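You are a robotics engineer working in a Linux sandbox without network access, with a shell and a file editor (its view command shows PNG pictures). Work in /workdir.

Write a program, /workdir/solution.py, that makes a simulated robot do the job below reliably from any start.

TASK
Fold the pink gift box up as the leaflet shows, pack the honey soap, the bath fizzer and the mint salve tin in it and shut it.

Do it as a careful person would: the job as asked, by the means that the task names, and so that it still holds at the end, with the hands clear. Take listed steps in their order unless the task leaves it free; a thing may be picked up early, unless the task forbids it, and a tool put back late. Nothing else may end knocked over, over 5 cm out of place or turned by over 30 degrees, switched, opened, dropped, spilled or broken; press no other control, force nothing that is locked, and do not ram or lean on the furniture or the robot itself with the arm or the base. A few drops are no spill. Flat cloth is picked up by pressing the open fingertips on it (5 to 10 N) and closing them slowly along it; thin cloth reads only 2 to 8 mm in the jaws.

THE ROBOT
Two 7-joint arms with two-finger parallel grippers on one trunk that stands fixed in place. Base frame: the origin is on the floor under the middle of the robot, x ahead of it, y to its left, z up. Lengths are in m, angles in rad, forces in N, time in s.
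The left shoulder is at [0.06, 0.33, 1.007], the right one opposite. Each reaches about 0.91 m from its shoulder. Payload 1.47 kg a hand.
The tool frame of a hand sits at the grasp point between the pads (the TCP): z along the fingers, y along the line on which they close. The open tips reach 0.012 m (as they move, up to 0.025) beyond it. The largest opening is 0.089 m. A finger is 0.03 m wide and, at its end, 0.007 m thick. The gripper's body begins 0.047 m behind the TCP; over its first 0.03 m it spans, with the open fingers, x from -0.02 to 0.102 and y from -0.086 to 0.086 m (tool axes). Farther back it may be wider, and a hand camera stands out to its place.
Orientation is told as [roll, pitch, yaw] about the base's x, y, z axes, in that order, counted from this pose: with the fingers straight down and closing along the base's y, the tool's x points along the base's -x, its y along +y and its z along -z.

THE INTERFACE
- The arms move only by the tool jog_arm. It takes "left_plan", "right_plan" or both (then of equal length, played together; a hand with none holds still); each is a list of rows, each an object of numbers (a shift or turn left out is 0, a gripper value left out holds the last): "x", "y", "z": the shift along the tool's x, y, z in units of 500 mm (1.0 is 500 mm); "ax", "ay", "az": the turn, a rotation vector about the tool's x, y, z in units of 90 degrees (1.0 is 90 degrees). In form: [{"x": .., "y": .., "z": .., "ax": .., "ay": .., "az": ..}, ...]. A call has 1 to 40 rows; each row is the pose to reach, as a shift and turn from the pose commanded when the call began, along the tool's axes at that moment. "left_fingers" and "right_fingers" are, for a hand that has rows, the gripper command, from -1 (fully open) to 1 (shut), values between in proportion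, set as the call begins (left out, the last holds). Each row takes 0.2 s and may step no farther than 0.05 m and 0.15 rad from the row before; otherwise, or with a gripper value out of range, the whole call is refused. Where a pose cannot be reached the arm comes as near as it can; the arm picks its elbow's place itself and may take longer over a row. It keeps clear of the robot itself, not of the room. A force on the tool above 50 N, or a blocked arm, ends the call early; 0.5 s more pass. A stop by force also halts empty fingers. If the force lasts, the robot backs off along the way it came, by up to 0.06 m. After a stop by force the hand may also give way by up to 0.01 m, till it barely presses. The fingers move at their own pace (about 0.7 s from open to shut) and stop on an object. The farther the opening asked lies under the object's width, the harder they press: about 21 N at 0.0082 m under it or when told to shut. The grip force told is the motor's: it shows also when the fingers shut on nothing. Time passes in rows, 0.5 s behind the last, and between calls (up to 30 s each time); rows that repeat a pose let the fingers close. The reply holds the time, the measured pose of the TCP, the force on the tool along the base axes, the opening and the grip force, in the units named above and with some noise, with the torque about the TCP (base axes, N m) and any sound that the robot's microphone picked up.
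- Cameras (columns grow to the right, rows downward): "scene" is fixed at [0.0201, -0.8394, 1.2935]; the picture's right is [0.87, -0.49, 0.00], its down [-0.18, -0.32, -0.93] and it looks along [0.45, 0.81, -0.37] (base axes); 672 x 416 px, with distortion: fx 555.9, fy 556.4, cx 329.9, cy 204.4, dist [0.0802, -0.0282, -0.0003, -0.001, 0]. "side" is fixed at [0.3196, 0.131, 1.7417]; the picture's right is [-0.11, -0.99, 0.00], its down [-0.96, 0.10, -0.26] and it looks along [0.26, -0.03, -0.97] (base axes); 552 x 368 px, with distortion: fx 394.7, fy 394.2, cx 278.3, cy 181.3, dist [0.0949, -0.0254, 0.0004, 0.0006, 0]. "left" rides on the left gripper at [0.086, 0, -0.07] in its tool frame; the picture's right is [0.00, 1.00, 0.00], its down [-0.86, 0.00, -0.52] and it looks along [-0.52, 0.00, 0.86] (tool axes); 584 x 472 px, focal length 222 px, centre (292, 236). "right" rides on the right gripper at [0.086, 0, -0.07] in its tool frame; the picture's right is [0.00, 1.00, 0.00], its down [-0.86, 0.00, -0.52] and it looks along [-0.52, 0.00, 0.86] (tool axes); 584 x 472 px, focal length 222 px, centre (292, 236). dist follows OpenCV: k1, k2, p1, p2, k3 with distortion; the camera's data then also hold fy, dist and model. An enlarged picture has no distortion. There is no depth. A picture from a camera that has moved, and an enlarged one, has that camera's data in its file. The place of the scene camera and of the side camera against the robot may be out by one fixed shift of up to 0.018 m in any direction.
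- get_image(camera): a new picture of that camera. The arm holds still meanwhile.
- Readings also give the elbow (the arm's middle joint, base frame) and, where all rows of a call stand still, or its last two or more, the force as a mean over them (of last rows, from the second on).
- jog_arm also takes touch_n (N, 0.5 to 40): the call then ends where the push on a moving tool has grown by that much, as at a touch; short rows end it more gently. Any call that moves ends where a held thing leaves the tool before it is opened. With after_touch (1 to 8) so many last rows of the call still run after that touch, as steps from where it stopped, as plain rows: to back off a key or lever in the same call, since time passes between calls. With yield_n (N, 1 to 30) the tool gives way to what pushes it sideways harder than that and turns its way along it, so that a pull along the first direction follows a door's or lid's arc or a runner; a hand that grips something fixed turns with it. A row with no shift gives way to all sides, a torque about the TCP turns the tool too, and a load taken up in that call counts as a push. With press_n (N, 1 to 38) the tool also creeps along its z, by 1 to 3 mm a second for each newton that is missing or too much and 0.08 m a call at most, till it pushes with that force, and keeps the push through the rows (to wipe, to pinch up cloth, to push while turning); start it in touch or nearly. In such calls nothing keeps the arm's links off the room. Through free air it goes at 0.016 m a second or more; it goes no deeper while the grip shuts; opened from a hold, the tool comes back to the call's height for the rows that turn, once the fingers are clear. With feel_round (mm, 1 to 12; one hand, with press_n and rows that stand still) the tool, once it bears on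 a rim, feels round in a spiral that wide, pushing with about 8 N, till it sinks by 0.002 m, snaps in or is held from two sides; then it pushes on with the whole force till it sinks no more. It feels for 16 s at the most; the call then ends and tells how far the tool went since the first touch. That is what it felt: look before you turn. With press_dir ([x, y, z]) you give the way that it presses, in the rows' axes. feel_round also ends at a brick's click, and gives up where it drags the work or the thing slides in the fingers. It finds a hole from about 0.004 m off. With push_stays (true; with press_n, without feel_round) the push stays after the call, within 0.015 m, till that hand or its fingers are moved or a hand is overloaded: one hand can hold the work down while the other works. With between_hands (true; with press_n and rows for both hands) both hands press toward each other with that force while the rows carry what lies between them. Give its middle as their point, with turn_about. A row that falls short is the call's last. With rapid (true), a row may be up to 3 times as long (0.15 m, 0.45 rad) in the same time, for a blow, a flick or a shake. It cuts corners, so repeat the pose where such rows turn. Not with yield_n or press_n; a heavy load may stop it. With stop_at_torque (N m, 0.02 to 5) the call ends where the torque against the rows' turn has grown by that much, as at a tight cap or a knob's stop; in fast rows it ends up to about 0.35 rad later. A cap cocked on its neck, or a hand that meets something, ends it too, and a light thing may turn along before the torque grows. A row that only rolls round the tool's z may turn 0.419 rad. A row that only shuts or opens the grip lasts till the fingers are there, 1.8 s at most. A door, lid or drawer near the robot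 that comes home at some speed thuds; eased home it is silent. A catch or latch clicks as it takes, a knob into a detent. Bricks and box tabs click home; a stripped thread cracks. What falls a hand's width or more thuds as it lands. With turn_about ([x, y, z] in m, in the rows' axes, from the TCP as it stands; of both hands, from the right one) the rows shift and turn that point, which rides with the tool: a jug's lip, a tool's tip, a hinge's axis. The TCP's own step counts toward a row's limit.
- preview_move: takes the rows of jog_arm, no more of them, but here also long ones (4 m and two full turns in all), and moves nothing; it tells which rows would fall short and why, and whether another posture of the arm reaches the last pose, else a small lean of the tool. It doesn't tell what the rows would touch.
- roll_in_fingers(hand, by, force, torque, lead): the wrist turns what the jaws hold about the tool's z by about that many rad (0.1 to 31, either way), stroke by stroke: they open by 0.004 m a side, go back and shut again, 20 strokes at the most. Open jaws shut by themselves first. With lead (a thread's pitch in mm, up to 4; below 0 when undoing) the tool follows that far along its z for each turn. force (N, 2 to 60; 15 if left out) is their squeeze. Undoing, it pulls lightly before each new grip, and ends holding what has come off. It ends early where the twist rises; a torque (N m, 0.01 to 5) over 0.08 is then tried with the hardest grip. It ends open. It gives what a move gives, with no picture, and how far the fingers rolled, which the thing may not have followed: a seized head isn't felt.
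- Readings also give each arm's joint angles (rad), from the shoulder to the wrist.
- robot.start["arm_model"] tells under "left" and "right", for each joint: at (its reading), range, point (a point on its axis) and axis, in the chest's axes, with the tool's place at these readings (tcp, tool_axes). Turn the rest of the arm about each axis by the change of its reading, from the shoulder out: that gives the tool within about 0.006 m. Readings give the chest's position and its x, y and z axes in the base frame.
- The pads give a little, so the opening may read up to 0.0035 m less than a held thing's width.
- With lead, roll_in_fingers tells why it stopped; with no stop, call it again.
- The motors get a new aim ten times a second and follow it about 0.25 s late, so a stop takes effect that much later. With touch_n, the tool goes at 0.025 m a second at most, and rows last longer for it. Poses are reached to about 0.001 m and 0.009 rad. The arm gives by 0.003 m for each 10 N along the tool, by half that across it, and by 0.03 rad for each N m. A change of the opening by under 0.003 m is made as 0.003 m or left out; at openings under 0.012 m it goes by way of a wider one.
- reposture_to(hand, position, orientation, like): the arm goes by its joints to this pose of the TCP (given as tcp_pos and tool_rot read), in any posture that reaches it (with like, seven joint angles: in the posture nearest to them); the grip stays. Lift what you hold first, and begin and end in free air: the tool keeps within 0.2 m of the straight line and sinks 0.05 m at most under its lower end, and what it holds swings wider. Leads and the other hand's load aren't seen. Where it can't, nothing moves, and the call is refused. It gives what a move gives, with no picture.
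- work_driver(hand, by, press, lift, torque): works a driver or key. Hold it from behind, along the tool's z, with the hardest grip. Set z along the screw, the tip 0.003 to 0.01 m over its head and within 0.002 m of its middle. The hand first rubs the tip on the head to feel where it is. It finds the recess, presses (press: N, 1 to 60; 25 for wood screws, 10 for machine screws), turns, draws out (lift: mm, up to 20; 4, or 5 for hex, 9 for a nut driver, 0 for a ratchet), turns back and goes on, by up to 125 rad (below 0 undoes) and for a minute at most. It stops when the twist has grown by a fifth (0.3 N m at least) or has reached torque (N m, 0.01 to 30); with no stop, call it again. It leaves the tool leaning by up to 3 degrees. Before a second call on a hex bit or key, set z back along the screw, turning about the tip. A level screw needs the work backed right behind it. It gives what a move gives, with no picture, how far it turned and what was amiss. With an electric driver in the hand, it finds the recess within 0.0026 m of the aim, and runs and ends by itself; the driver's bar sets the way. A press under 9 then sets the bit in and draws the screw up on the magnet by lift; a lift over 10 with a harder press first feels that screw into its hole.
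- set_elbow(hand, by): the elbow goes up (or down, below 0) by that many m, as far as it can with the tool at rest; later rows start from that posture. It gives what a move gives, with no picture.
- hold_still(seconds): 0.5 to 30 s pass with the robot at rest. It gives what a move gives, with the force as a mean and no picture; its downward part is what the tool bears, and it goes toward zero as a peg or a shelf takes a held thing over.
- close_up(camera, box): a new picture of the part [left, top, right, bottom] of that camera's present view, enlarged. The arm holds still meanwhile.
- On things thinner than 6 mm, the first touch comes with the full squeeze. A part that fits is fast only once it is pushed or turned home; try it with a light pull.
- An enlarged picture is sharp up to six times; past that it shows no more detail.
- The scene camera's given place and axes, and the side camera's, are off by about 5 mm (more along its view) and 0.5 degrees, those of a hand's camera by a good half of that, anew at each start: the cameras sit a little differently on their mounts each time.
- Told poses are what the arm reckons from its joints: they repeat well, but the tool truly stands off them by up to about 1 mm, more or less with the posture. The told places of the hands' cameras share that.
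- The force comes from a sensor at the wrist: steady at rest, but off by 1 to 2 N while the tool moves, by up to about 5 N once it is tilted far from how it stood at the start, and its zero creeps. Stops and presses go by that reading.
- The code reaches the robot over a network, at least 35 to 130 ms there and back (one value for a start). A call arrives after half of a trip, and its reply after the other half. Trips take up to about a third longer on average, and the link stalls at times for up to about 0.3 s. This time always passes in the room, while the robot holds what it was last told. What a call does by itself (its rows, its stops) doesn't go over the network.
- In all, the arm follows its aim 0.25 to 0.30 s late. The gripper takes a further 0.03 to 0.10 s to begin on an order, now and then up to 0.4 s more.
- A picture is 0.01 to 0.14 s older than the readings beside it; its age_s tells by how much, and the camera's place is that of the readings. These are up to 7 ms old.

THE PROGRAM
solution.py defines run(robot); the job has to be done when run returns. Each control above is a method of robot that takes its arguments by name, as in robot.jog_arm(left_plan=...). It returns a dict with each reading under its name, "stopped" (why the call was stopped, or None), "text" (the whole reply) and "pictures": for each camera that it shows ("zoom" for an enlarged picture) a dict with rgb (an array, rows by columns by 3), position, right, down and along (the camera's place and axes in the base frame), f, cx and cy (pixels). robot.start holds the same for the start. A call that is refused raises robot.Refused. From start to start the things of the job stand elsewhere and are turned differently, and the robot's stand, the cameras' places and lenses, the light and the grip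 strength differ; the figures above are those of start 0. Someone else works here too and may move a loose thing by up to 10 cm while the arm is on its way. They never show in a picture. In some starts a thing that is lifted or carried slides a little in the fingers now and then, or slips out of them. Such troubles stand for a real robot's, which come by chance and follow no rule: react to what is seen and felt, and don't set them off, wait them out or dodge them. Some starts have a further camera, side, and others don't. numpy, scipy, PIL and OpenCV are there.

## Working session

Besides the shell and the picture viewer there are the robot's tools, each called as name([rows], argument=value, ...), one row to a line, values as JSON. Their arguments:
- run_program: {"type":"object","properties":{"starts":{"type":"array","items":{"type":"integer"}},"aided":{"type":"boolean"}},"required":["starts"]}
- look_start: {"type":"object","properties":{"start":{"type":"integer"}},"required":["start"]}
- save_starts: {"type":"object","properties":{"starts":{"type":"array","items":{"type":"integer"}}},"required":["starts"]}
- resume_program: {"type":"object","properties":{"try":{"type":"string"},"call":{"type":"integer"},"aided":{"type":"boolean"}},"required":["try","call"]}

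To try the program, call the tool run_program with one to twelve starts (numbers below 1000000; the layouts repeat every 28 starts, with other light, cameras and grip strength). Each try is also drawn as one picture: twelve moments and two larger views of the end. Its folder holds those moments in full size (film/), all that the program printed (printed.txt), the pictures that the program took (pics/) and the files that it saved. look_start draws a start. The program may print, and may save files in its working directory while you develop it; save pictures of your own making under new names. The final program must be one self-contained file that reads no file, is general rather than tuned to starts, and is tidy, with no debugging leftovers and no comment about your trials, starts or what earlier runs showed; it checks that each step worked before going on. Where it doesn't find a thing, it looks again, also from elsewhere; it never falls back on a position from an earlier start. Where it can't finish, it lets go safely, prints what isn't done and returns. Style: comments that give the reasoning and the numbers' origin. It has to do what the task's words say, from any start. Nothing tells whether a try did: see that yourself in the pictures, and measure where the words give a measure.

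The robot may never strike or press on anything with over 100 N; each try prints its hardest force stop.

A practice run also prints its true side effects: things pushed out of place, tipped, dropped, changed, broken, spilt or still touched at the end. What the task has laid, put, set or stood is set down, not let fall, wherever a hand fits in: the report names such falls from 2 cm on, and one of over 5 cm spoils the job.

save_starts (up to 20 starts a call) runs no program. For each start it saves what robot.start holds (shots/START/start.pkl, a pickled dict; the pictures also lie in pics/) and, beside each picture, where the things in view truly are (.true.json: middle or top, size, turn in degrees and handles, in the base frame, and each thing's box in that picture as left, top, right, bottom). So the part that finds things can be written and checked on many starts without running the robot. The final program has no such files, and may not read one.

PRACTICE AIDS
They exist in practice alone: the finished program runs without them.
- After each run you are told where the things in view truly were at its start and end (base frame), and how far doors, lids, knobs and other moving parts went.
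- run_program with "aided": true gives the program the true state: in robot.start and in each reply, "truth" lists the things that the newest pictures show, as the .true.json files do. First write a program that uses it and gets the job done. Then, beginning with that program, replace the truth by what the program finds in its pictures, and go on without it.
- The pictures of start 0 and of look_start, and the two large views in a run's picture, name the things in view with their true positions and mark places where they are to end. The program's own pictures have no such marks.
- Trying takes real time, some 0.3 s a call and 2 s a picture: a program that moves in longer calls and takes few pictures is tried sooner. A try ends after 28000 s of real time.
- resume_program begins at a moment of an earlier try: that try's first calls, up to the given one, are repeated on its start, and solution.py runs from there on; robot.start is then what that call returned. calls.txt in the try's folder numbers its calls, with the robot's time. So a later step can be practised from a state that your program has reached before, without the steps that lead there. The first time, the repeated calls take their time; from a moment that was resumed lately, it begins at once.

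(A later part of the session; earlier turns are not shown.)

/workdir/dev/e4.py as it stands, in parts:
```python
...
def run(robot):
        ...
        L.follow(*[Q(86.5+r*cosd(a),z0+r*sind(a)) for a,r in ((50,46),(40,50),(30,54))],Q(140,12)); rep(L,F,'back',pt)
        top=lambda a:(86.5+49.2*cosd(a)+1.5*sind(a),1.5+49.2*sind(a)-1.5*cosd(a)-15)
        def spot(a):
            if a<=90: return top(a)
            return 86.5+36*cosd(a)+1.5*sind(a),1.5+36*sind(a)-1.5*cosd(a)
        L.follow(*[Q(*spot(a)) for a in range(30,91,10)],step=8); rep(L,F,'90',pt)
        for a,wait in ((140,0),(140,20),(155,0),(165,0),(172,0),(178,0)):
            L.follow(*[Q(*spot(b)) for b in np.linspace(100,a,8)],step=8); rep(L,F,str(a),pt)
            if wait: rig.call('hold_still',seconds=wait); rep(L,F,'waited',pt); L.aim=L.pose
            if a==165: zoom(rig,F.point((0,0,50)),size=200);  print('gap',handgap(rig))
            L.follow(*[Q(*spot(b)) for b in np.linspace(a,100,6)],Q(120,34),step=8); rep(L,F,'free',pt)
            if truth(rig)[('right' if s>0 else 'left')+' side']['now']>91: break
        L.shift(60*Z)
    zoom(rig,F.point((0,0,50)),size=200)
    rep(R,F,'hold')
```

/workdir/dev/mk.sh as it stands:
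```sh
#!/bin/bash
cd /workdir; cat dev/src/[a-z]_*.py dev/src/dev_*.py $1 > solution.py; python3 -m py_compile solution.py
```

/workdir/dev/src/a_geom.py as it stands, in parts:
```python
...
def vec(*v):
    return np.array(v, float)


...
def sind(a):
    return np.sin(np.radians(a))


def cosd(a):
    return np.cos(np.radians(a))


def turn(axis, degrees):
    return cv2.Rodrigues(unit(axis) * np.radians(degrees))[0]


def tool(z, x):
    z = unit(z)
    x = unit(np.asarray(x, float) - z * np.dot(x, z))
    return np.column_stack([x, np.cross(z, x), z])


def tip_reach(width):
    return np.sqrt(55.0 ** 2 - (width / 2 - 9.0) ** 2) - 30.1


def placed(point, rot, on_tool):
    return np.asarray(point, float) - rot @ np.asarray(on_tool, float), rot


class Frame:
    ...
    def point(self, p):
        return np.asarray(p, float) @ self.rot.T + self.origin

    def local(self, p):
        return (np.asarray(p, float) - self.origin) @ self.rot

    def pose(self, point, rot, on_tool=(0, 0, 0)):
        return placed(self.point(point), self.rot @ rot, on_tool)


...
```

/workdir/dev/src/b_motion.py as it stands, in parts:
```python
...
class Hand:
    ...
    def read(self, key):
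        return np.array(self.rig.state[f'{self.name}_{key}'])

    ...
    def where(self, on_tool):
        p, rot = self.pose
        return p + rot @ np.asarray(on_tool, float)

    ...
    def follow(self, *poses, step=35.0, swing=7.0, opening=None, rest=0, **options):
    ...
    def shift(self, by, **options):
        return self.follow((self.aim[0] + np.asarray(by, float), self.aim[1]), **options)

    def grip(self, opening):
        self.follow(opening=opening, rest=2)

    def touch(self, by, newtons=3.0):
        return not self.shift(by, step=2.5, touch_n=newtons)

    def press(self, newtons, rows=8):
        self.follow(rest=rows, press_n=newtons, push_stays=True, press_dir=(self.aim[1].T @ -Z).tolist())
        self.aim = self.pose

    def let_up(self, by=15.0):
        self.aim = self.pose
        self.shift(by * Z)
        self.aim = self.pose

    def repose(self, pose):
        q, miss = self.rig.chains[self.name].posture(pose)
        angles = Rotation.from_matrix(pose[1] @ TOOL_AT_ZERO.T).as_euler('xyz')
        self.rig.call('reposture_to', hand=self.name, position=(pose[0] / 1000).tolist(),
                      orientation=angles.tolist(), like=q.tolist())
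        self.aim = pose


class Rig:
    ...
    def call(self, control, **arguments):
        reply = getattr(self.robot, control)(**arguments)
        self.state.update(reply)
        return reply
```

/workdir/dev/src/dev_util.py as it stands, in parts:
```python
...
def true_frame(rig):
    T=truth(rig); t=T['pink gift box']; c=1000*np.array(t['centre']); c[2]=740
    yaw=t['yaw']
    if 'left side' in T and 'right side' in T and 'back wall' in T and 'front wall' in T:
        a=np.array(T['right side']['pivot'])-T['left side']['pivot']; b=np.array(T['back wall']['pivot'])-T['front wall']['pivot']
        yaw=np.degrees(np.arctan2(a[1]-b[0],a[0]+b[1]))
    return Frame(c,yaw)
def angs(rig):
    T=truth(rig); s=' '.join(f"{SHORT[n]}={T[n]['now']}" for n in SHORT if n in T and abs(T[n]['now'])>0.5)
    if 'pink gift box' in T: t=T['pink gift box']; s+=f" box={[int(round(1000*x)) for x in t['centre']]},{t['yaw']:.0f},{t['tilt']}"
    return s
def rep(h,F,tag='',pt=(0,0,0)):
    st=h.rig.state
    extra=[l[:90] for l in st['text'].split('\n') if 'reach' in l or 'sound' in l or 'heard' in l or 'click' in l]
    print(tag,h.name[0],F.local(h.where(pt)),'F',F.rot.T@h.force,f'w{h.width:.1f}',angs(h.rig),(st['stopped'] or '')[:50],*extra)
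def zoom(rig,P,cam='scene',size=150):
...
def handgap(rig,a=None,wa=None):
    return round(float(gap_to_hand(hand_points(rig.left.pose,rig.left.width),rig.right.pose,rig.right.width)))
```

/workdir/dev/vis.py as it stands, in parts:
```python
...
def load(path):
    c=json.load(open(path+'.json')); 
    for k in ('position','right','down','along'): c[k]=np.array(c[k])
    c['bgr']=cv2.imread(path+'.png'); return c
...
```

View /workdir/dev/leaf.png

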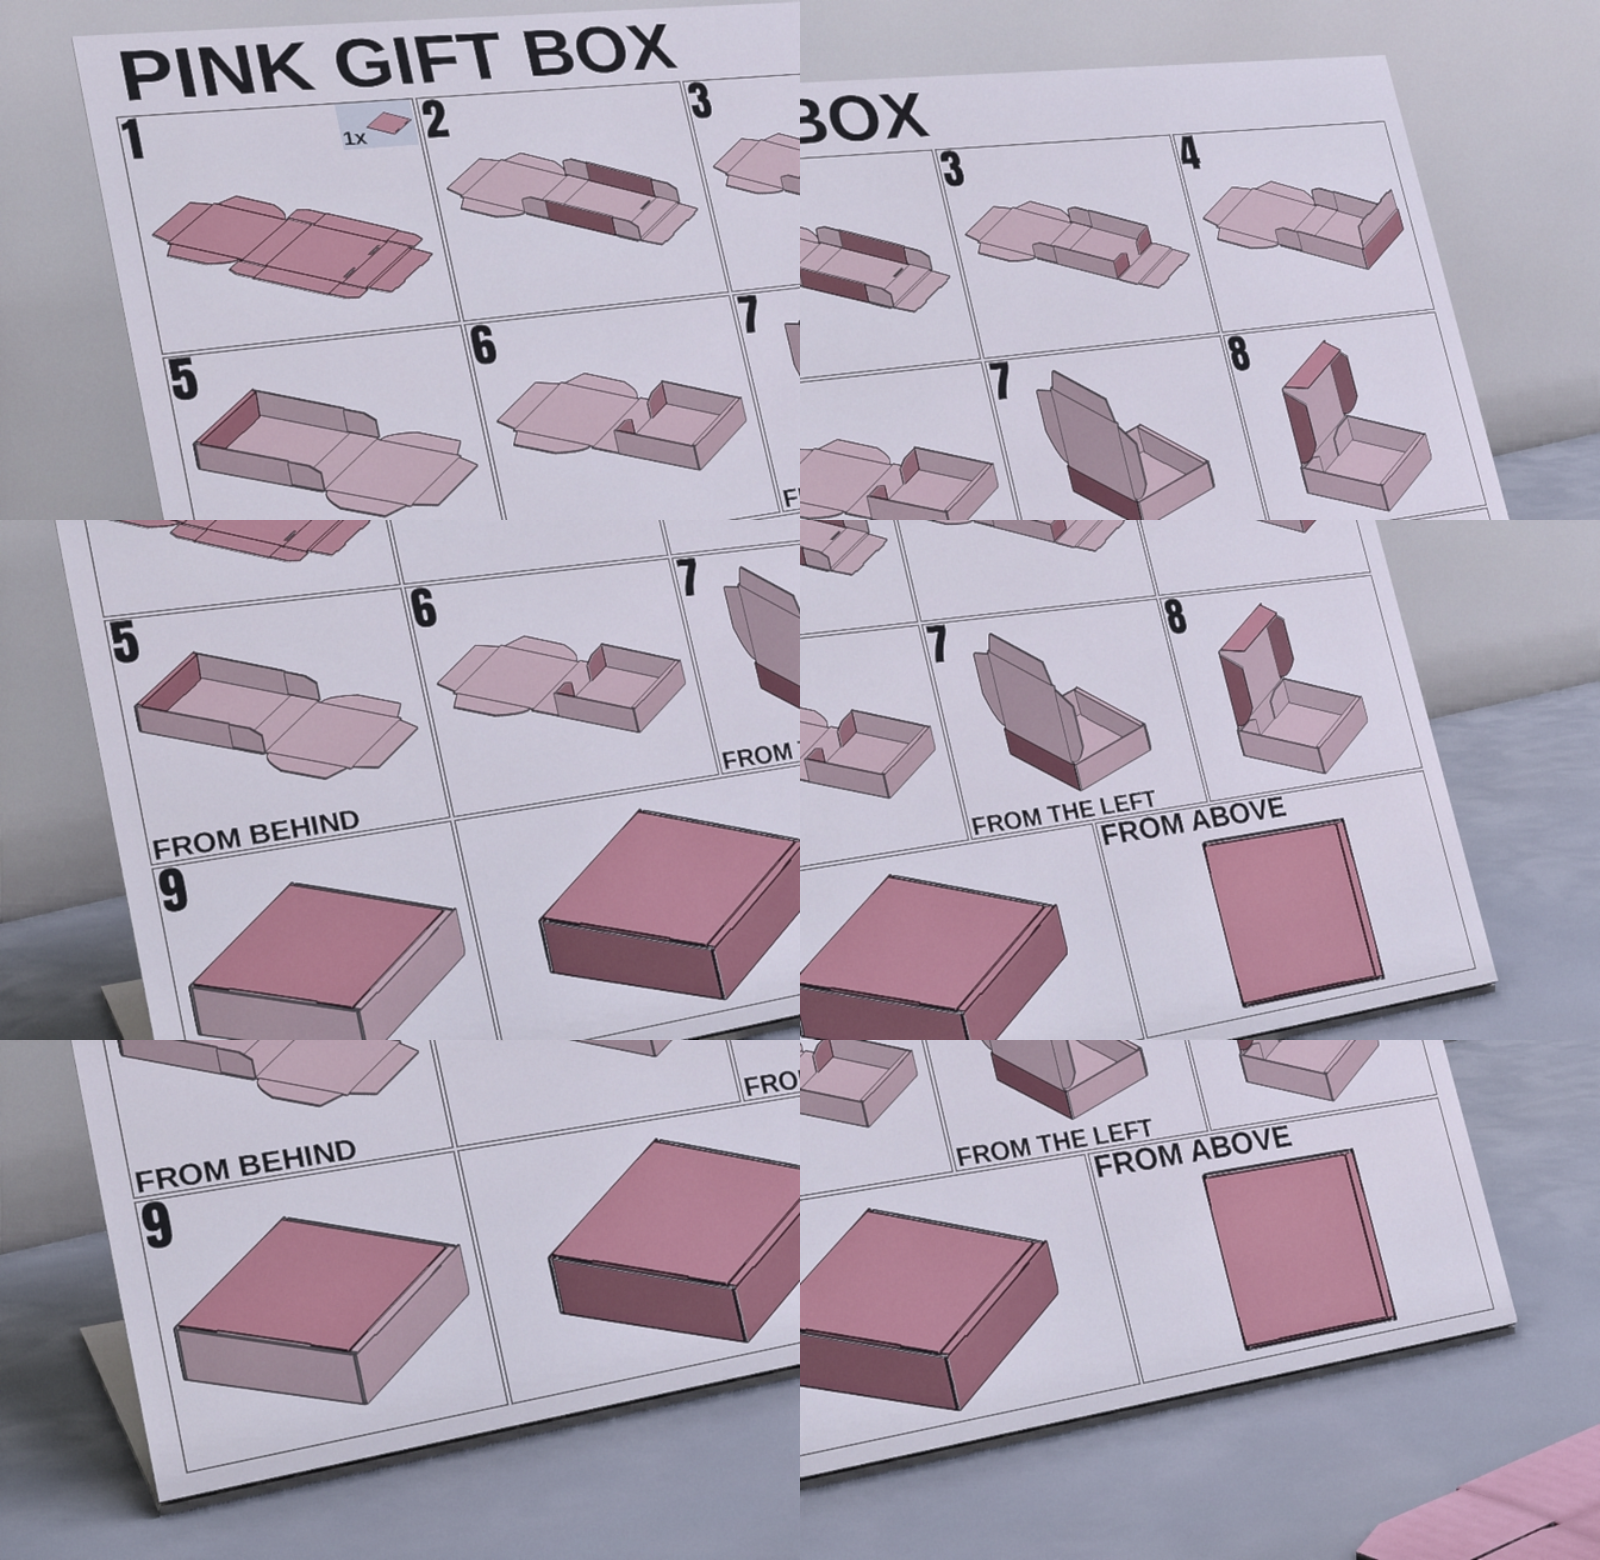

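View /workdir/dev/blank.png

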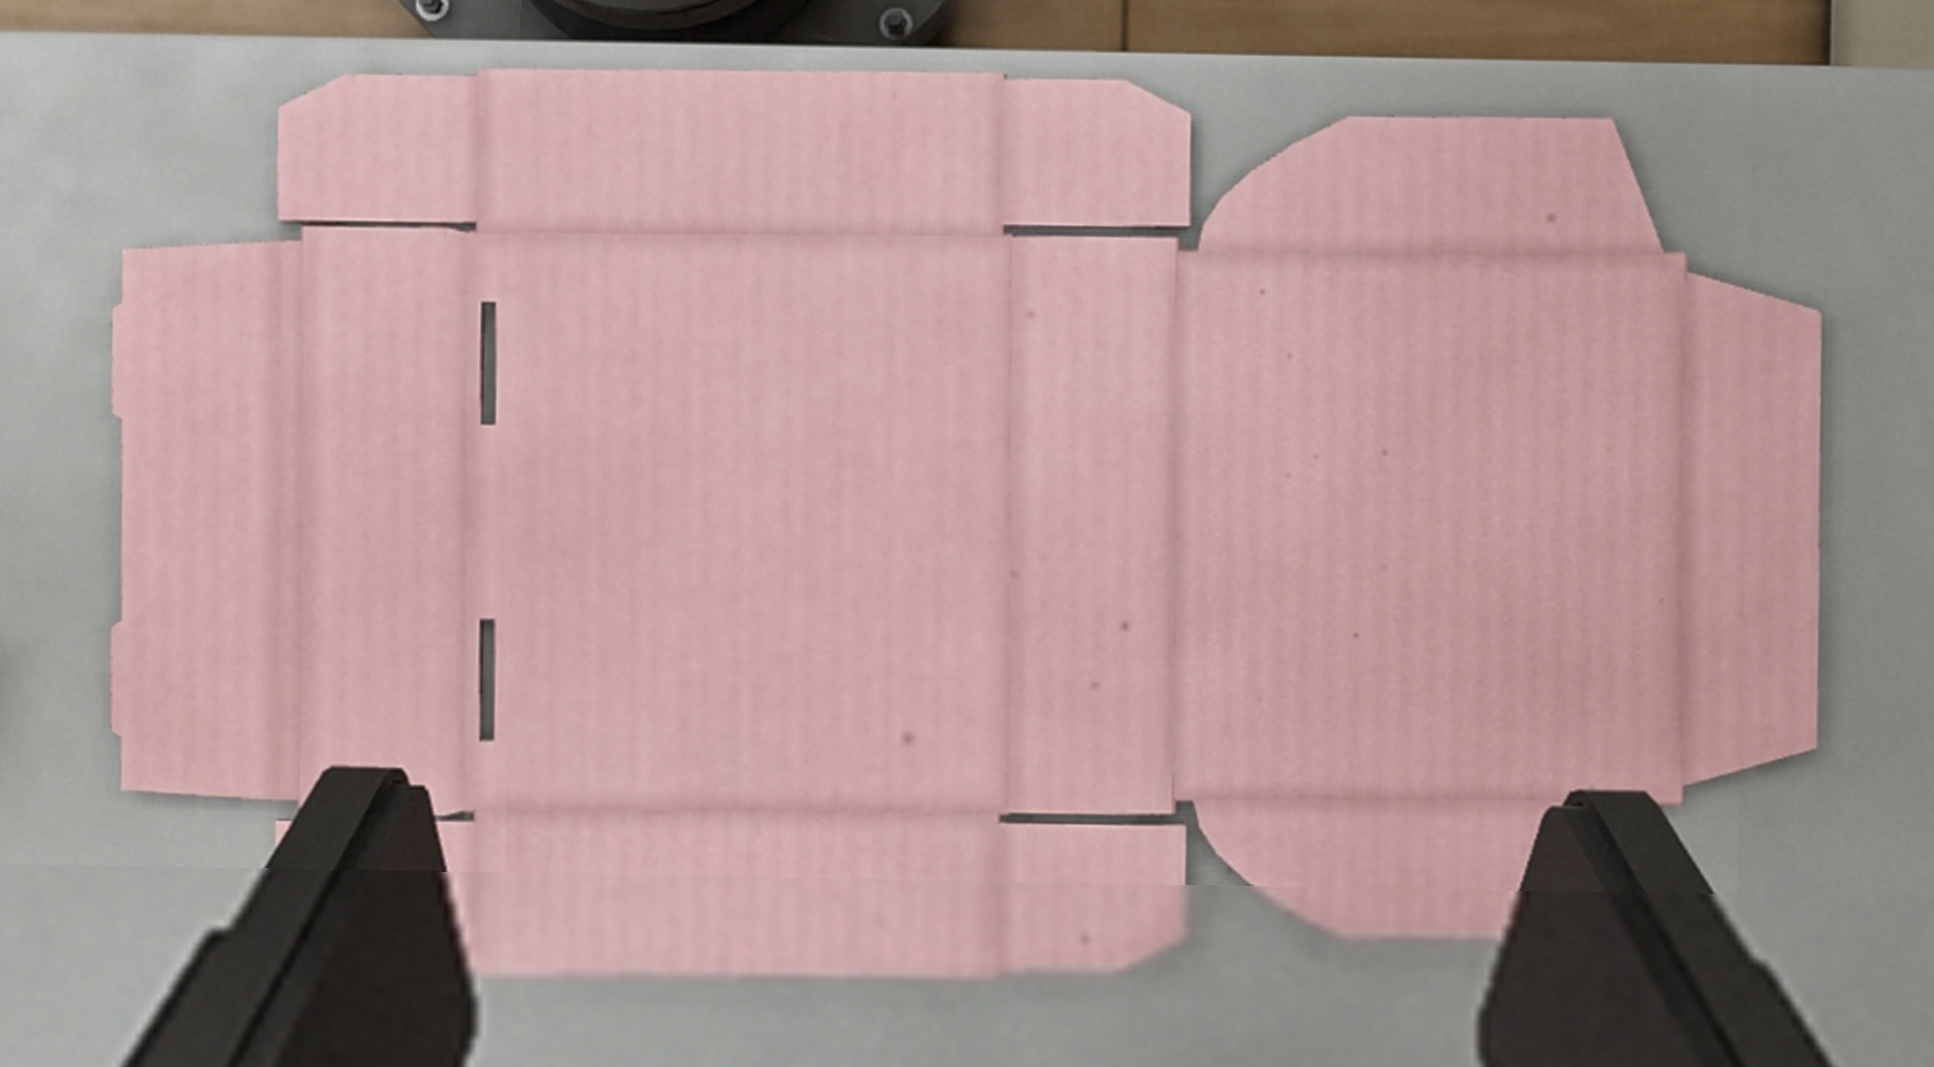

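View /workdir/dev/grip.png

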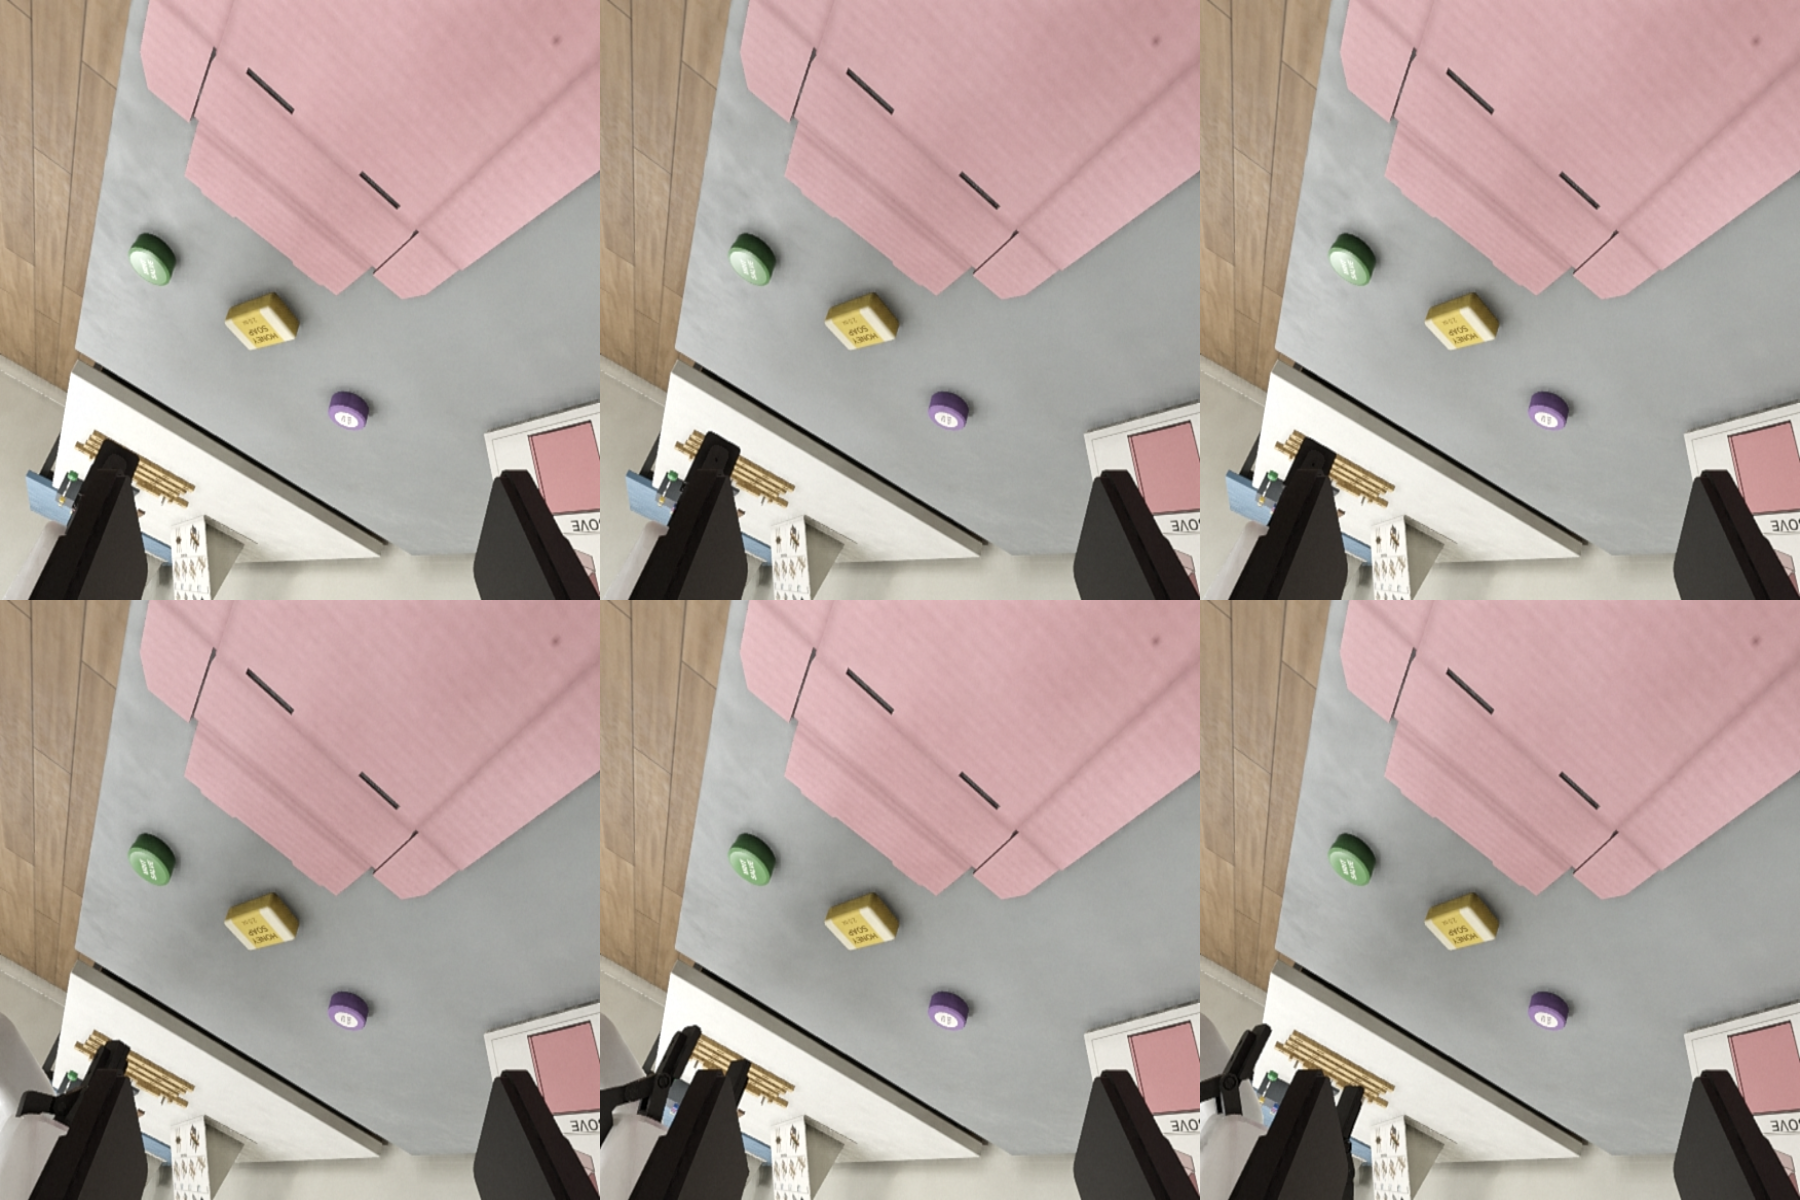

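View /workdir/start0/pics/000_scene.png

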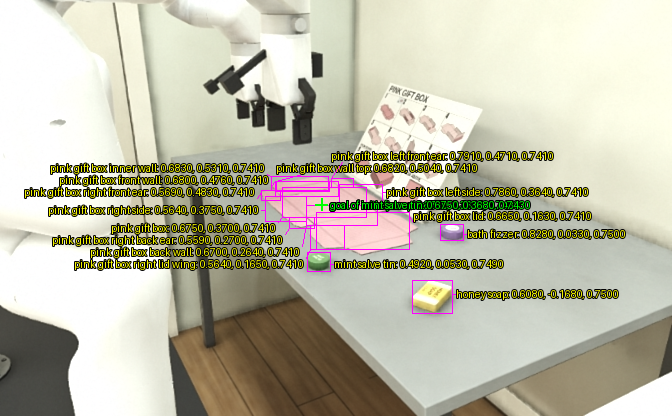

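```bash
cd /workdir
cat > dev/e5.py <<'E'
def run(robot):
    rig=Rig(robot); L,R=rig.left,rig.right
    F=true_frame(rig)
    R.repose((vec(450,-250,1000),tool(-Z,X)))
    L.repose(F.pose((0,60,150),tool(-Z,X),(0,0,12)))
    sgn=1
    for w,lean,n,step in ((89,0,20,8),(89,0,20,2),(89,0,8,2),(89,25,12,8),(89,45,12,8),(70,10,12,8),(89,0,35,8),(89,0,1.5,8)):
        for kind in 'tr':
            F=true_frame(rig)
            rot=tool(vec(sind(lean),0,-cosd(lean)),X); pt=(0,0,tip_reach(w))
            z0=5+11.5*sind(lean)+4*(1-cosd(lean))
            L.follow(F.pose((0,60,z0+15),rot,pt),opening=w);L.follow(F.pose((0,60,z0),rot,pt)); L.press(n,rows=12)
            F=true_frame(rig); p0=F.point((0,60,0)); pose=L.pose
            if kind=='t':
                d=vec(-10,sgn*40,0); L.follow((pose[0]+d,pose[1]),step=step,press_n=n,press_dir=(pose[1].T@-Z).tolist())
                G=true_frame(rig); print(w,lean,n,step,'moved',G.point((0,60,0))-p0,f'{G.yaw-F.yaw:.1f}','hand',L.pose[0]-pose[0],'F',L.force)
            else:
                c=L.where(pt); T=lambda a:(c+turn(Z,a)@(pose[0]-c),turn(Z,a)@pose[1])
                L.follow(*[T(-sgn*a) for a in np.linspace(0,20,int(40/step)+1)[1:]],press_n=n,press_dir=(pose[1].T@-Z).tolist())
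                G=true_frame(rig); print('     turned',G.point((0,60,0))-p0,f'{G.yaw-F.yaw:.1f}','M',L.read('moment')*10)
            L.let_up(20)
        sgn=-sgn
E
dev/mk.sh dev/e5.py
```

```text
(no output)
```

run_program(starts=[24], aided=true)

```text
start 24: the program ran to its end; ended at 143 s after 82 calls; force stops 0; side effects: none; picture: runs/014_start24/film.png
truly, at the start (base frame, m): pink gift box middle [0.675, 0.1, 0.741], turned 20.0 degrees; honey soap middle [0.575, -0.22, 0.75], turned 106.0 degrees; pink gift box inside top [0.674, 0.102, 0.743], turned 20.0 degrees; bath fizzer middle [0.752, -0.244, 0.75], turned -11.0 degrees; mint salve tin middle [0.539, -0.1, 0.749], turned 161.0 degrees; pink gift box left back ear middle [0.535, 0.162, 0.741], turned to 0.0 degrees (shut 90.0, open 0.0); pink gift box left lid wing middle [0.509, 0.264, 0.741], turned to 0.0 degrees (shut 90.0, open 0.0); pink gift box left side middle [0.57, 0.063, 0.741], turned to 0.0 degrees (shut 90.0, open 0.0); pink gift box back wall middle [0.639, 0.2, 0.741], turned to -0.0 degrees (shut 90.0, open 0.0); pink gift box lid middle [0.605, 0.295, 0.741], turned to 0.0 degrees (shut 90.0, open 0.0); pink gift box left front ear middle [0.606, -0.038, 0.741], turned to -0.0 degrees (shut 90.0, open 0.0); pink gift box lid flap middle [0.572, 0.386, 0.741], turned to 0.0 degrees (shut 90.0, open 0.0); pink gift box front wall middle [0.71, 0.0, 0.741], turned to -0.0 degrees (shut 90.0, open 0.0); pink gift box right back ear middle [0.744, 0.237, 0.741], turned to 0.0 degrees (shut 90.0, open 0.0); pink gift box right lid wing middle [0.699, 0.332, 0.741], turned to 0.0 degrees (shut 90.0, open 0.0); pink gift box wall top middle [0.72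, -0.026, 0.741], turned to -0.0 degrees (shut 90.0, open 0.0)
truly, at the end (base frame, m): pink gift box middle [0.614, 0.09, 0.742], turned 20.0 degrees; honey soap middle [0.575, -0.22, 0.75], turned 106.0 degrees; pink gift box inside top [0.613, 0.091, 0.743], turned 20.0 degrees; bath fizzer middle [0.752, -0.244, 0.75], turned -11.0 degrees; mint salve tin middle [0.537, -0.103, 0.75], turned 162.0 degrees; pink gift box back wall middle [0.576, 0.189, 0.742], turned to -0.0 degrees (shut 90.0, open 0.0); pink gift box right back ear middle [0.681, 0.228, 0.742], turned to 0.1 degrees (shut 90.0, open 0.0); pink gift box left back ear middle [0.473, 0.15, 0.742], turned to 0.0 degrees (shut 90.0, open 0.0); pink gift box right side middle [0.718, 0.129, 0.742], turned to 0.1 degrees (shut 90.0, open 0.0); pink gift box left side middle [0.509, 0.051, 0.742], turned to 0.1 degrees (shut 90.0, open 0.0); pink gift box lid middle [0.541, 0.284, 0.741], turned to 0.0 degrees (shut 90.0, open 0.0); pink gift box front wall middle [0.651, -0.01, 0.742], turned to 0.0 degrees (shut 90.0, open 0.0); pink gift box right lid wing middle [0.635, 0.322, 0.742], turned to 0.0 degrees (shut 90.0, open 0.0); pink gift box left lid wing middle [0.446, 0.252, 0.742], turned to 0.1 degrees (shut 90.0, open 0.0); pink gift box wall top middle [0.66, -0.036, 0.742], turned to -0.0 degrees (shut 90.0, open 0.0); pink gift box right front ear middle [0.755, 0.028, 0.742], turned to 0.0 degrees (shut 90.0, open 0.0)
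truly, parts that move: pink gift box left back ear turns from 90 (shut) to 0 (open) degrees: 0 at the start, 0 to 0 on the way, 0 at the end; pink gift box left lid wing turns from 90 (shut) to 0 (open) degrees: 0 at the start, 0 to 0.1 on the way, 0.1 at the end; pink gift box left side turns from 90 (shut) to 0 (open) degrees: 0 at the start, 0 to 0.1 on the way, 0.1 at the end; pink gift box back wall turns from 90 (shut) to 0 (open) degrees: -0 at the start, -0 to -0 on the way, -0 at the end; pink gift box lid turns from 90 (shut) to 0 (open) degrees: 0 at the start, 0 to 0.1 on the way, 0 at the end; pink gift box left front ear turns from 90 (shut) to 0 (open) degrees: -0 at the start, -0 to 0.1 on the way, 0.1 at the end; pink gift box lid flap turns from 90 (shut) to 0 (open) degrees: 0 at the start, 0 to 0 on the way, 0 at the end; pink gift box front wall turns from 90 (shut) to 0 (open) degrees: -0 at the start, -0 to 0.1 on the way, 0 at the end
89 0 20 8 moved [-3.4 24.2  0. ] -0.6 hand [-6.5 32.4 -1.3] F [ 1.4 -6.8 17.7]
     turned [-0.9  1.   0. ] -0.1 M [-0.1  1.1  4.4]
89 0 20 2 moved [ -5.5 -30.8   0. ] -0.5 hand [ -5.3 -33.8  -1. ] F [ 1.   7.1 19.5]
     turned [ 0.3 -1.3  0. ] 0.8 M [ 2.1  2.4 -4.8]
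89 0 8 2 moved [-4.7 30.1  0. ] -0.3 hand [-8.2 36.3 -0.5] F [ 0.4 -3.1  7.6]
     turned [-0.8  0.1  0. ] -0.2 M [-1.1  0.5  2.3]
89 25 12 8 moved [ -8.3 -31.1   0. ] 0.3 hand [ -7.4 -36.3  -0.4] F [ 1.   4.  11.2]
     turned [-3.3 -4.5  0. ] 1.3 M [ 2.   1.8 -3. ]
89 45 12 8 moved [-7. 25.  0.] 0.0 hand [-8.1 33.7 -1.1] F [-0.4 -4.8 12.6]
     turned [-0.5  0.2  0. ] -0.5 M [-1.5 -1.2  2.4]
70 10 12 8 moved [ -6.2 -30.1   0. ] 0.2 hand [ -6.3 -36.3   0. ] F [ 1.6  4.3 11.1]
     turned [-1.7 -3.3  0. ] 0.8 M [ 1.3  2.3 -2.5]
89 0 35 8 moved [-0.1 17.3  0. ] -0.9 hand [-3.3 25.9 -1.4] F [ -0.4 -12.7  33.9]
     turned [1.5 0.2 0. ] -0.5 M [0.6 3.  7. ]
89 0 1.5 8 moved [ -4.4 -15.8   0. ] -0.6 hand [-10.9 -39.7   0. ] F [-0.3  0.8  1.4]
     turned [-0.4 -1.1  0. ] 0.4 M [-0.1 -0.3  0.1]
```

```bash
cd /workdir
python3 - <<'E'
import json,numpy as np
for s in range(28):
    T={}
    for c in ('scene','side','left','right'):
        try:
            for t in json.load(open(f'shots/{s}/pics/000_{c}.true.json'))['things']: T[t['name']]=t
        except Exception as e: pass
    f=lambda n:(f"({T[n]['centre'][0]*1000:.0f},{T[n]['centre'][1]*1000:.0f},{T[n]['yaw']:.0f})" if n in T else '?')
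    print(s,f('pink gift box'),f('honey soap'),f('bath fizzer'),f('mint salve tin'))
E
cat > dev/e6.py <<'E'
def finger(rot, toward, width):
    return vec(0, np.sign(rot[:,1]@toward)*width/2, tip_reach(width))
def holder_pose(F,y,lean,w=36):
    R=tool(vec(0,-np.sign(y)*sind(lean),-cosd(lean)),vec(0,np.sign(y),0))
    return F.pose((0,y,3+11.5*sind(lean)+4*(1-cosd(lean))+3),R,(0,0,tip_reach(w)))
def up(pose,h): return pose[0]+h*Z,pose[1]
def drag(rig,h,goal):
    for i in range(3):
        F=true_frame(rig); d=np.r_[goal-F.origin[:2],0]
        if np.linalg.norm(d)<5: break
        P=placed(F.point((0,0,5)),tool(-Z,X),(0,0,tip_reach(89)))
        if i==0: h.repose(up(P,120))
        h.follow(up(P,15),opening=89); h.follow(P); h.press(8)
        h.shift(1.15*d,step=8,press_n=8); h.let_up(20); rep(h,true_frame(rig),'dragged')
    h.shift(120*Z)
def lift_side(rig,lifter,holder,s,e):
    F=true_frame(rig)
    rot=tool(vec(-s*sind(5),0,-cosd(5)),e*Y); pt=finger(rot,s*X,40)
    Q=lambda x,z:F.pose((s*x,e*20,z),rot,pt)
    lifter.repose(F.pose((s*142,e*120,150),rot,pt))
    P=holder_pose(F,-e*40,33); holder.repose(up(P,120)); holder.follow(P,opening=36); holder.press(25); rep(holder,F,'hold')
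    F=true_frame(rig); L=lifter
    L.follow(Q(142,90),Q(142,6),opening=40)
    L.touch(-9*Z); z0=F.local(L.where(pt))[2]-0.5
    L.follow(Q(128,z0),step=4); rep(L,F,'in',pt)
    L.follow(*[Q(86.5+41.5*cosd(a),z0+41.5*sind(a)) for a in range(6,61,6)]); rep(L,F,'60',pt)
    L.follow(*[Q(86.5+r*cosd(a),z0+r*sind(a)) for a,r in ((50,46),(40,50),(30,54))],Q(140,8)); rep(L,F,'back',pt)
    top=lambda a:(86.5+49.2*cosd(a)+1.5*sind(a),1.5+49.2*sind(a)-1.5*cosd(a)-15-(a-30)/7)
    L.follow(*[Q(*top(a)) for a in range(30,91,10)],step=8); rep(L,F,'90',pt)
    print('gap',handgap(rig))
    W=lambda F,a,r=25:F.pose((s*(86.5+r*cosd(a)),e*20,1.5+r*sind(a)),tool(-vec(s*cosd(a),0,sind(a)),e*Y),(0,0,tip_reach(3)))
    L.follow(W(F,90),step=5,opening=14); rep(L,F,'near',pt); print('gap',handgap(rig))
    L.grip(0); rep(L,F,'pinch')
    holder.let_up(15); holder.shift(F.rot@vec(0,-e*120,120))
    return F,W
def run(robot):
    rig=Rig(robot); L,R=rig.left,rig.right
    R.repose((vec(450,-250,1000),tool(-Z,X)))
    drag(rig,L,vec(635,120))
    F,W=lift_side(rig,L,R,-1,1)
    G=Frame((570,120,740),0)
    L.follow(*[W(Frame(F.origin+(G.origin-F.origin)*t,F.yaw*(1-t)),90) for t in np.linspace(0,1,6)[1:]],step=15); rep(L,G,'carried')
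    F=G
    L.follow(*[W(F,a) for a in range(95,131,5)]); rep(L,F,'130'); zoom(rig,F.point((0,0,50)),size=200)
    t0=rig.state['time']
    for w in (1,1,2,4,8,15,30,30,30):
        rig.call('hold_still',seconds=w); print(f"{rig.state['time']-t0:.0f}",L.read('moment')*1000,L.force,angs(rig))
    def rest():
        L.follow(*[W(F,a) for a in range(125,84,-5)]); L.grip(50); rep(L,F,'free'); print(L.read('moment')*1000); L.grip(0)
    rest()
    for i in range(3):
        L.follow(*[W(F,a) for a in range(95,131,5)]); rep(L,F,'130'); print(L.read('moment')*1000); rest()
    L.grip(40); L.shift(80*Z)
E
dev/mk.sh dev/e6.py
```

```text
0 (675,370,177) (608,-168,-153) (828,33,133) (492,53,-79)
1 (523,28,48) (464,-256,178) (590,-232,134) (558,-333,-94)
2 (614,183,31) (490,-191,27) (809,-39,98) (473,11,-44)
3 (568,190,51) (633,-130,81) (541,-274,-53) (548,-64,-116)
4 (524,240,-13) (407,-45,-23) (590,-70,-1) (454,-175,126)
5 (580,180,-21) (601,-79,67) (530,-171,-113) (699,-148,121)
6 (595,240,-176) (633,-139,40) (767,-129,71) (770,-43,25)
7 (618,179,-19) (438,-136,27) (785,-76,-57) (611,-102,132)
8 (537,123,12) (546,-166,-160) (775,-144,-23) (762,-37,-95)
9 (678,324,33) (589,-122,-77) (723,-143,131) (620,-32,-67)
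10 (523,258,-8) (790,-87,-171) (522,-67,-91) (614,27,-169)
11 (605,283,8) (596,-30,-136) (733,-54,33) (502,63,123)
12 (597,195,-35) (513,-72,137) (418,-231,62) (662,-69,-36)
13 (635,327,19) (566,1,93) (765,-69,-72) (644,-172,-78)
14 (643,63,34) (585,-335,94) (517,-131,59) (616,-194,143)
15 (566,34,-15) (509,-253,-142) (744,-252,139) (813,-101,-97)
16 (566,139,12) (520,-140,80) (673,-241,-62) (627,-120,15)
17 (568,246,34) (515,3,-160) (721,29,16) (644,-13,-6)
18 (592,163,-23) (675,-91,8) (528,-261,-96) (775,-297,30)
19 (529,98,20) (581,-289,162) (541,-165,-106) (716,-234,100)
20 (625,191,56) (610,-262,-15) (512,-127,-163) (635,-94,-40)
21 (644,172,-12) (576,-80,-40) (717,-33,-143) (680,-135,132)
22 (523,77,44) (507,-350,-22) (742,-81,164) (697,-313,92)
23 (588,177,-9) (439,-63,56) (521,-196,-8) (562,-119,64)
24 (675,100,20) (575,-220,106) (752,-244,-11) (539,-100,161)
25 (512,195,-21) (649,-188,54) (480,-159,103) (575,-91,-56)
26 (628,89,-25) (582,-148,-174) (737,-327,74) (810,23,-172)
27 (520,173,1) (566,-104,-111) (718,-147,-57) (442,-128,114)
```

run_program(starts=[24], aided=true)

```text
start 24: the program ran to its end; ended at 205 s after 51 calls; force stops 0; side effects: none; picture: runs/015_start24/film.png
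truly, at the start (base frame, m): pink gift box middle [0.675, 0.1, 0.741], turned 20.0 degrees; honey soap middle [0.575, -0.22, 0.75], turned 106.0 degrees; pink gift box inside top [0.674, 0.102, 0.743], turned 20.0 degrees; bath fizzer middle [0.752, -0.244, 0.75], turned -11.0 degrees; mint salve tin middle [0.539, -0.1, 0.749], turned 161.0 degrees; pink gift box left back ear middle [0.535, 0.162, 0.741], turned to 0.0 degrees (shut 90.0, open 0.0); pink gift box left lid wing middle [0.509, 0.264, 0.741], turned to 0.0 degrees (shut 90.0, open 0.0); pink gift box left side middle [0.57, 0.063, 0.741], turned to 0.0 degrees (shut 90.0, open 0.0); pink gift box back wall middle [0.639, 0.2, 0.741], turned to -0.0 degrees (shut 90.0, open 0.0); pink gift box lid middle [0.605, 0.295, 0.741], turned to 0.0 degrees (shut 90.0, open 0.0); pink gift box left front ear middle [0.606, -0.038, 0.741], turned to -0.0 degrees (shut 90.0, open 0.0); pink gift box lid flap middle [0.572, 0.386, 0.741], turned to 0.0 degrees (shut 90.0, open 0.0); pink gift box front wall middle [0.71, 0.0, 0.741], turned to -0.0 degrees (shut 90.0, open 0.0); pink gift box right back ear middle [0.744, 0.237, 0.741], turned to 0.0 degrees (shut 90.0, open 0.0); pink gift box right lid wing middle [0.699, 0.332, 0.741], turned to 0.0 degrees (shut 90.0, open 0.0); pink gift box wall top middle [0.72, -0.026, 0.741], turned to -0.0 degrees (shut 90.0, open 0.0)
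truly, at the end (base frame, m): pink gift box middle [0.638, 0.119, 0.742], turned 18.0 degrees; honey soap middle [0.575, -0.22, 0.75], turned 106.0 degrees; pink gift box inside top [0.638, 0.121, 0.743], turned 18.0 degrees; bath fizzer middle [0.752, -0.244, 0.75], turned -11.0 degrees; mint salve tin middle [0.539, -0.1, 0.749], turned 161.0 degrees; pink gift box left back ear middle [0.5, 0.186, 0.742], turned to 0.0 degrees (shut 90.0, open 0.0); pink gift box inner wall middle [0.688, -0.035, 0.742], turned to -0.0 degrees (shut 90.0, open 0.0); pink gift box left side middle [0.532, 0.085, 0.742], turned to 0.0 degrees (shut 90.0, open 0.0); pink gift box wall top middle [0.679, -0.008, 0.742], turned to -0.0 degrees (shut 90.0, open 0.0); pink gift box front wall middle [0.671, 0.018, 0.742], turned to 0.0 degrees (shut 90.0, open 0.0); pink gift box left lid wing middle [0.478, 0.289, 0.742], turned to 0.0 degrees (shut 90.0, open 0.0); pink gift box right front ear middle [0.777, 0.051, 0.742], turned to 0.0 degrees (shut 90.0, open 0.0); pink gift box left front ear middle [0.565, -0.017, 0.742], turned to 0.0 degrees (shut 90.0, open 0.0); pink gift box back wall middle [0.606, 0.22, 0.742], turned to -0.0 degrees (shut 90.0, open 0.0); pink gift box lid middle [0.575, 0.317, 0.741], turned to 0.0 degrees (shut 90.0, open 0.0); pink gift box right side middle [0.744, 0.153, 0.742], turned to 0.0 degrees (shut 90.0, open 0.0)
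truly, parts that move: pink gift box left back ear turns from 90 (shut) to 0 (open) degrees: 0 at the start, 0 to 0 on the way, 0 at the end; pink gift box left lid wing turns from 90 (shut) to 0 (open) degrees: 0 at the start, 0 to 0 on the way, 0 at the end; pink gift box left side turns from 90 (shut) to 0 (open) degrees: 0 at the start, 0 to 0 on the way, 0 at the end; pink gift box back wall turns from 90 (shut) to 0 (open) degrees: -0 at the start, -0 to -0 on the way, -0 at the end; pink gift box lid turns from 90 (shut) to 0 (open) degrees: 0 at the start, 0 to 0 on the way, 0 at the end; pink gift box left front ear turns from 90 (shut) to 0 (open) degrees: -0 at the start, -0 to -0 on the way, 0 at the end; pink gift box lid flap turns from 90 (shut) to 0 (open) degrees: 0 at the start, 0 to 0 on the way, 0 at the end; pink gift box front wall turns from 90 (shut) to 0 (open) degrees: -0 at the start, -0 to -0 on the way, 0 at the end
dragged l [-3.4  6.  26.8] F [-0.1  0.1  0.2] w88.9  box=[634, 118, 742],19,0 
hold r [  3.6 -53.1  30.5] F [-9.1 -2.6 24.8] w37.4  box=[635, 119, 741],19,0 
in l [-131.3   20.     0.6] F [-6.3  1.1  3.9] w41.6  box=[638, 119, 741],18,0 
60 l [-106.9   20.6   36. ] F [-0.2  0.2  0.1] w40.3  box=[639, 120, 741],18,0 
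back l [-139.4   20.     7.8] F [-0.1  0.   0. ] w40.3  box=[639, 120, 741],18,0 
90 l [-86.9  20.1  26.8] F [-0.1  0.  -0.1] w40.3  box=[639, 120, 741],18,0 
gap 37
near l [-106.1   20.1   26.8] F [-0.1  0.1 -0.1] w14.3  box=[639, 120, 741],18,0 
gap 41
pinch l [-86.5  20.   51. ] F [-0.1  0.1  0.1] w0.0  box=[639, 120, 741],18,0 
carried l [-86.   20.8  50.6] F [-0.3  0.5 -0.3] w0.0  box=[638, 119, 742],18,0 
130 l [-54.1  20.6  39.9] F [0.1 0.  0.6] w0.0  box=[638, 119, 742],18,0 
2 [-20. -10.  40.] [-0.2  0.2 -0.1]  box=[638, 119, 742],18,0
3 [ 0.  0. 30.] [-0.2  0.1  0. ]  box=[638, 119, 742],18,0
6 [-10.  10.  30.] [-0.2  0.2 -0.1]  box=[638, 119, 742],18,0
10 [-20.  10.  30.] [-0.2  0.2 -0.2]  box=[638, 119, 742],18,0
19 [ 0. 20. 20.] [-0.1  0.  -0.2]  box=[638, 119, 742],18,0
34 [-20.  10.  30.] [-0.2  0.2 -0.2]  box=[638, 119, 742],18,0
65 [-20.  50.  30.] [ 0.1  0.1 -0.2]  box=[638, 119, 742],18,0
96 [-20.  10.  30.] [ 0.   0.2 -0.1]  box=[638, 119, 742],18,0
126 [-20.  10.  40.] [0.  0.2 0. ]  box=[638, 119, 742],18,0
free l [-90.6  20.5  49.7] F [0.1 0.1 0.2] w50.0  box=[638, 119, 742],18,0 
[-10.  10.  10.]
130 l [-55.5  20.9  38.4] F [-0.1  0.2 -0.3] w0.0  box=[638, 119, 742],18,0 
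[-10.  30.  30.]
free l [-90.6  19.9  50.4] F [-0.1  0.1  0.1] w50.0  box=[638, 119, 742],18,0 
[-20. -20.  10.]
130 l [-54.9  20.3  38.8] F [0.  0.1 0.3] w0.0  box=[638, 119, 742],18,0 
[-10. -10.  30.]
free l [-90.2  20.9  49.9] F [-0.1  0.2  0.4] w50.4  box=[638, 119, 742],18,0 
[-20. -20.  10.]
130 l [-54.2  20.4  39.4] F [0.3 0.1 0.1] w0.0  box=[638, 119, 742],18,0 
[-10.  40.  30.]
free l [-90.7  20.4  50.1] F [0.1 0.1 0.1] w49.7  box=[638, 119, 742],18,0 
[-10.  10.  10.]
```

```bash
cd /workdir; python3 - <<'E'
s=open('dev/e6.py').read()
s=s.replace("holder.press(25); rep(holder,F,'hold')","""holder.press(30); rep(holder,F,'hold')
    for i in range(3):
        f=holder.force*vec(1,1,0)
        if np.linalg.norm(f)<2: break
        holder.shift(f/2.0,rest=3,press_n=30,push_stays=True,press_dir=(holder.aim[1].T@-Z).tolist()); holder.aim=holder.pose; rep(holder,F,'null')""")
s=s.replace("""    L.follow(Q(128,z0),step=4); rep(L,F,'in',pt)
    L.follow(*[Q(86.5+41.5*cosd(a),z0+41.5*sind(a)) for a in range(6,61,6)]); rep(L,F,'60',pt)
""","""    d=(rot.T@(-s*X)).tolist()
    L.follow(Q(137,z0+1)); L.follow(rest=6,press_n=11,press_dir=d); rep(L,F,'in',pt); rep(holder,F,'hold')
    L.shift(20*Z,step=1.5,press_n=11,press_dir=d); rep(L,F,'up',pt); rep(holder,F,'hold')
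    L.aim=L.pose
    L.follow(*[Q(86.5+45*cosd(a),z0+45*sind(a)) for a in range(36,61,6)]); rep(L,F,'60',pt)
""")
s=s.replace("    G=Frame((570,120,740),0)","    if L.width<1: return\n    G=Frame((570,120,740),0)")
open('dev/e6.py','w').write(s)
E
dev/mk.sh dev/e6.py; cat runs/015*/calls.txt | head -20 | cut -c1-150
```

```text
1 3.8 s reposture_to
2 7.9 s reposture_to
3 9.3 s jog_arm
4 10.2 s jog_arm
5 12.4 s jog_arm
6 14.4 s jog_arm
7 15.4 s jog_arm
8 16.8 s jog_arm
9 19.7 s reposture_to
10 22.2 s reposture_to
11 24.3 s jog_arm
12 26.5 s jog_arm
13 28.7 s jog_arm
14 30.2 s jog_arm
15 31.6 s jog_arm
16 34.2 s jog_arm
17 35.6 s jog_arm
18 38.4 s jog_arm
19 39.8 s jog_arm
20 41.0 s jog_arm
```

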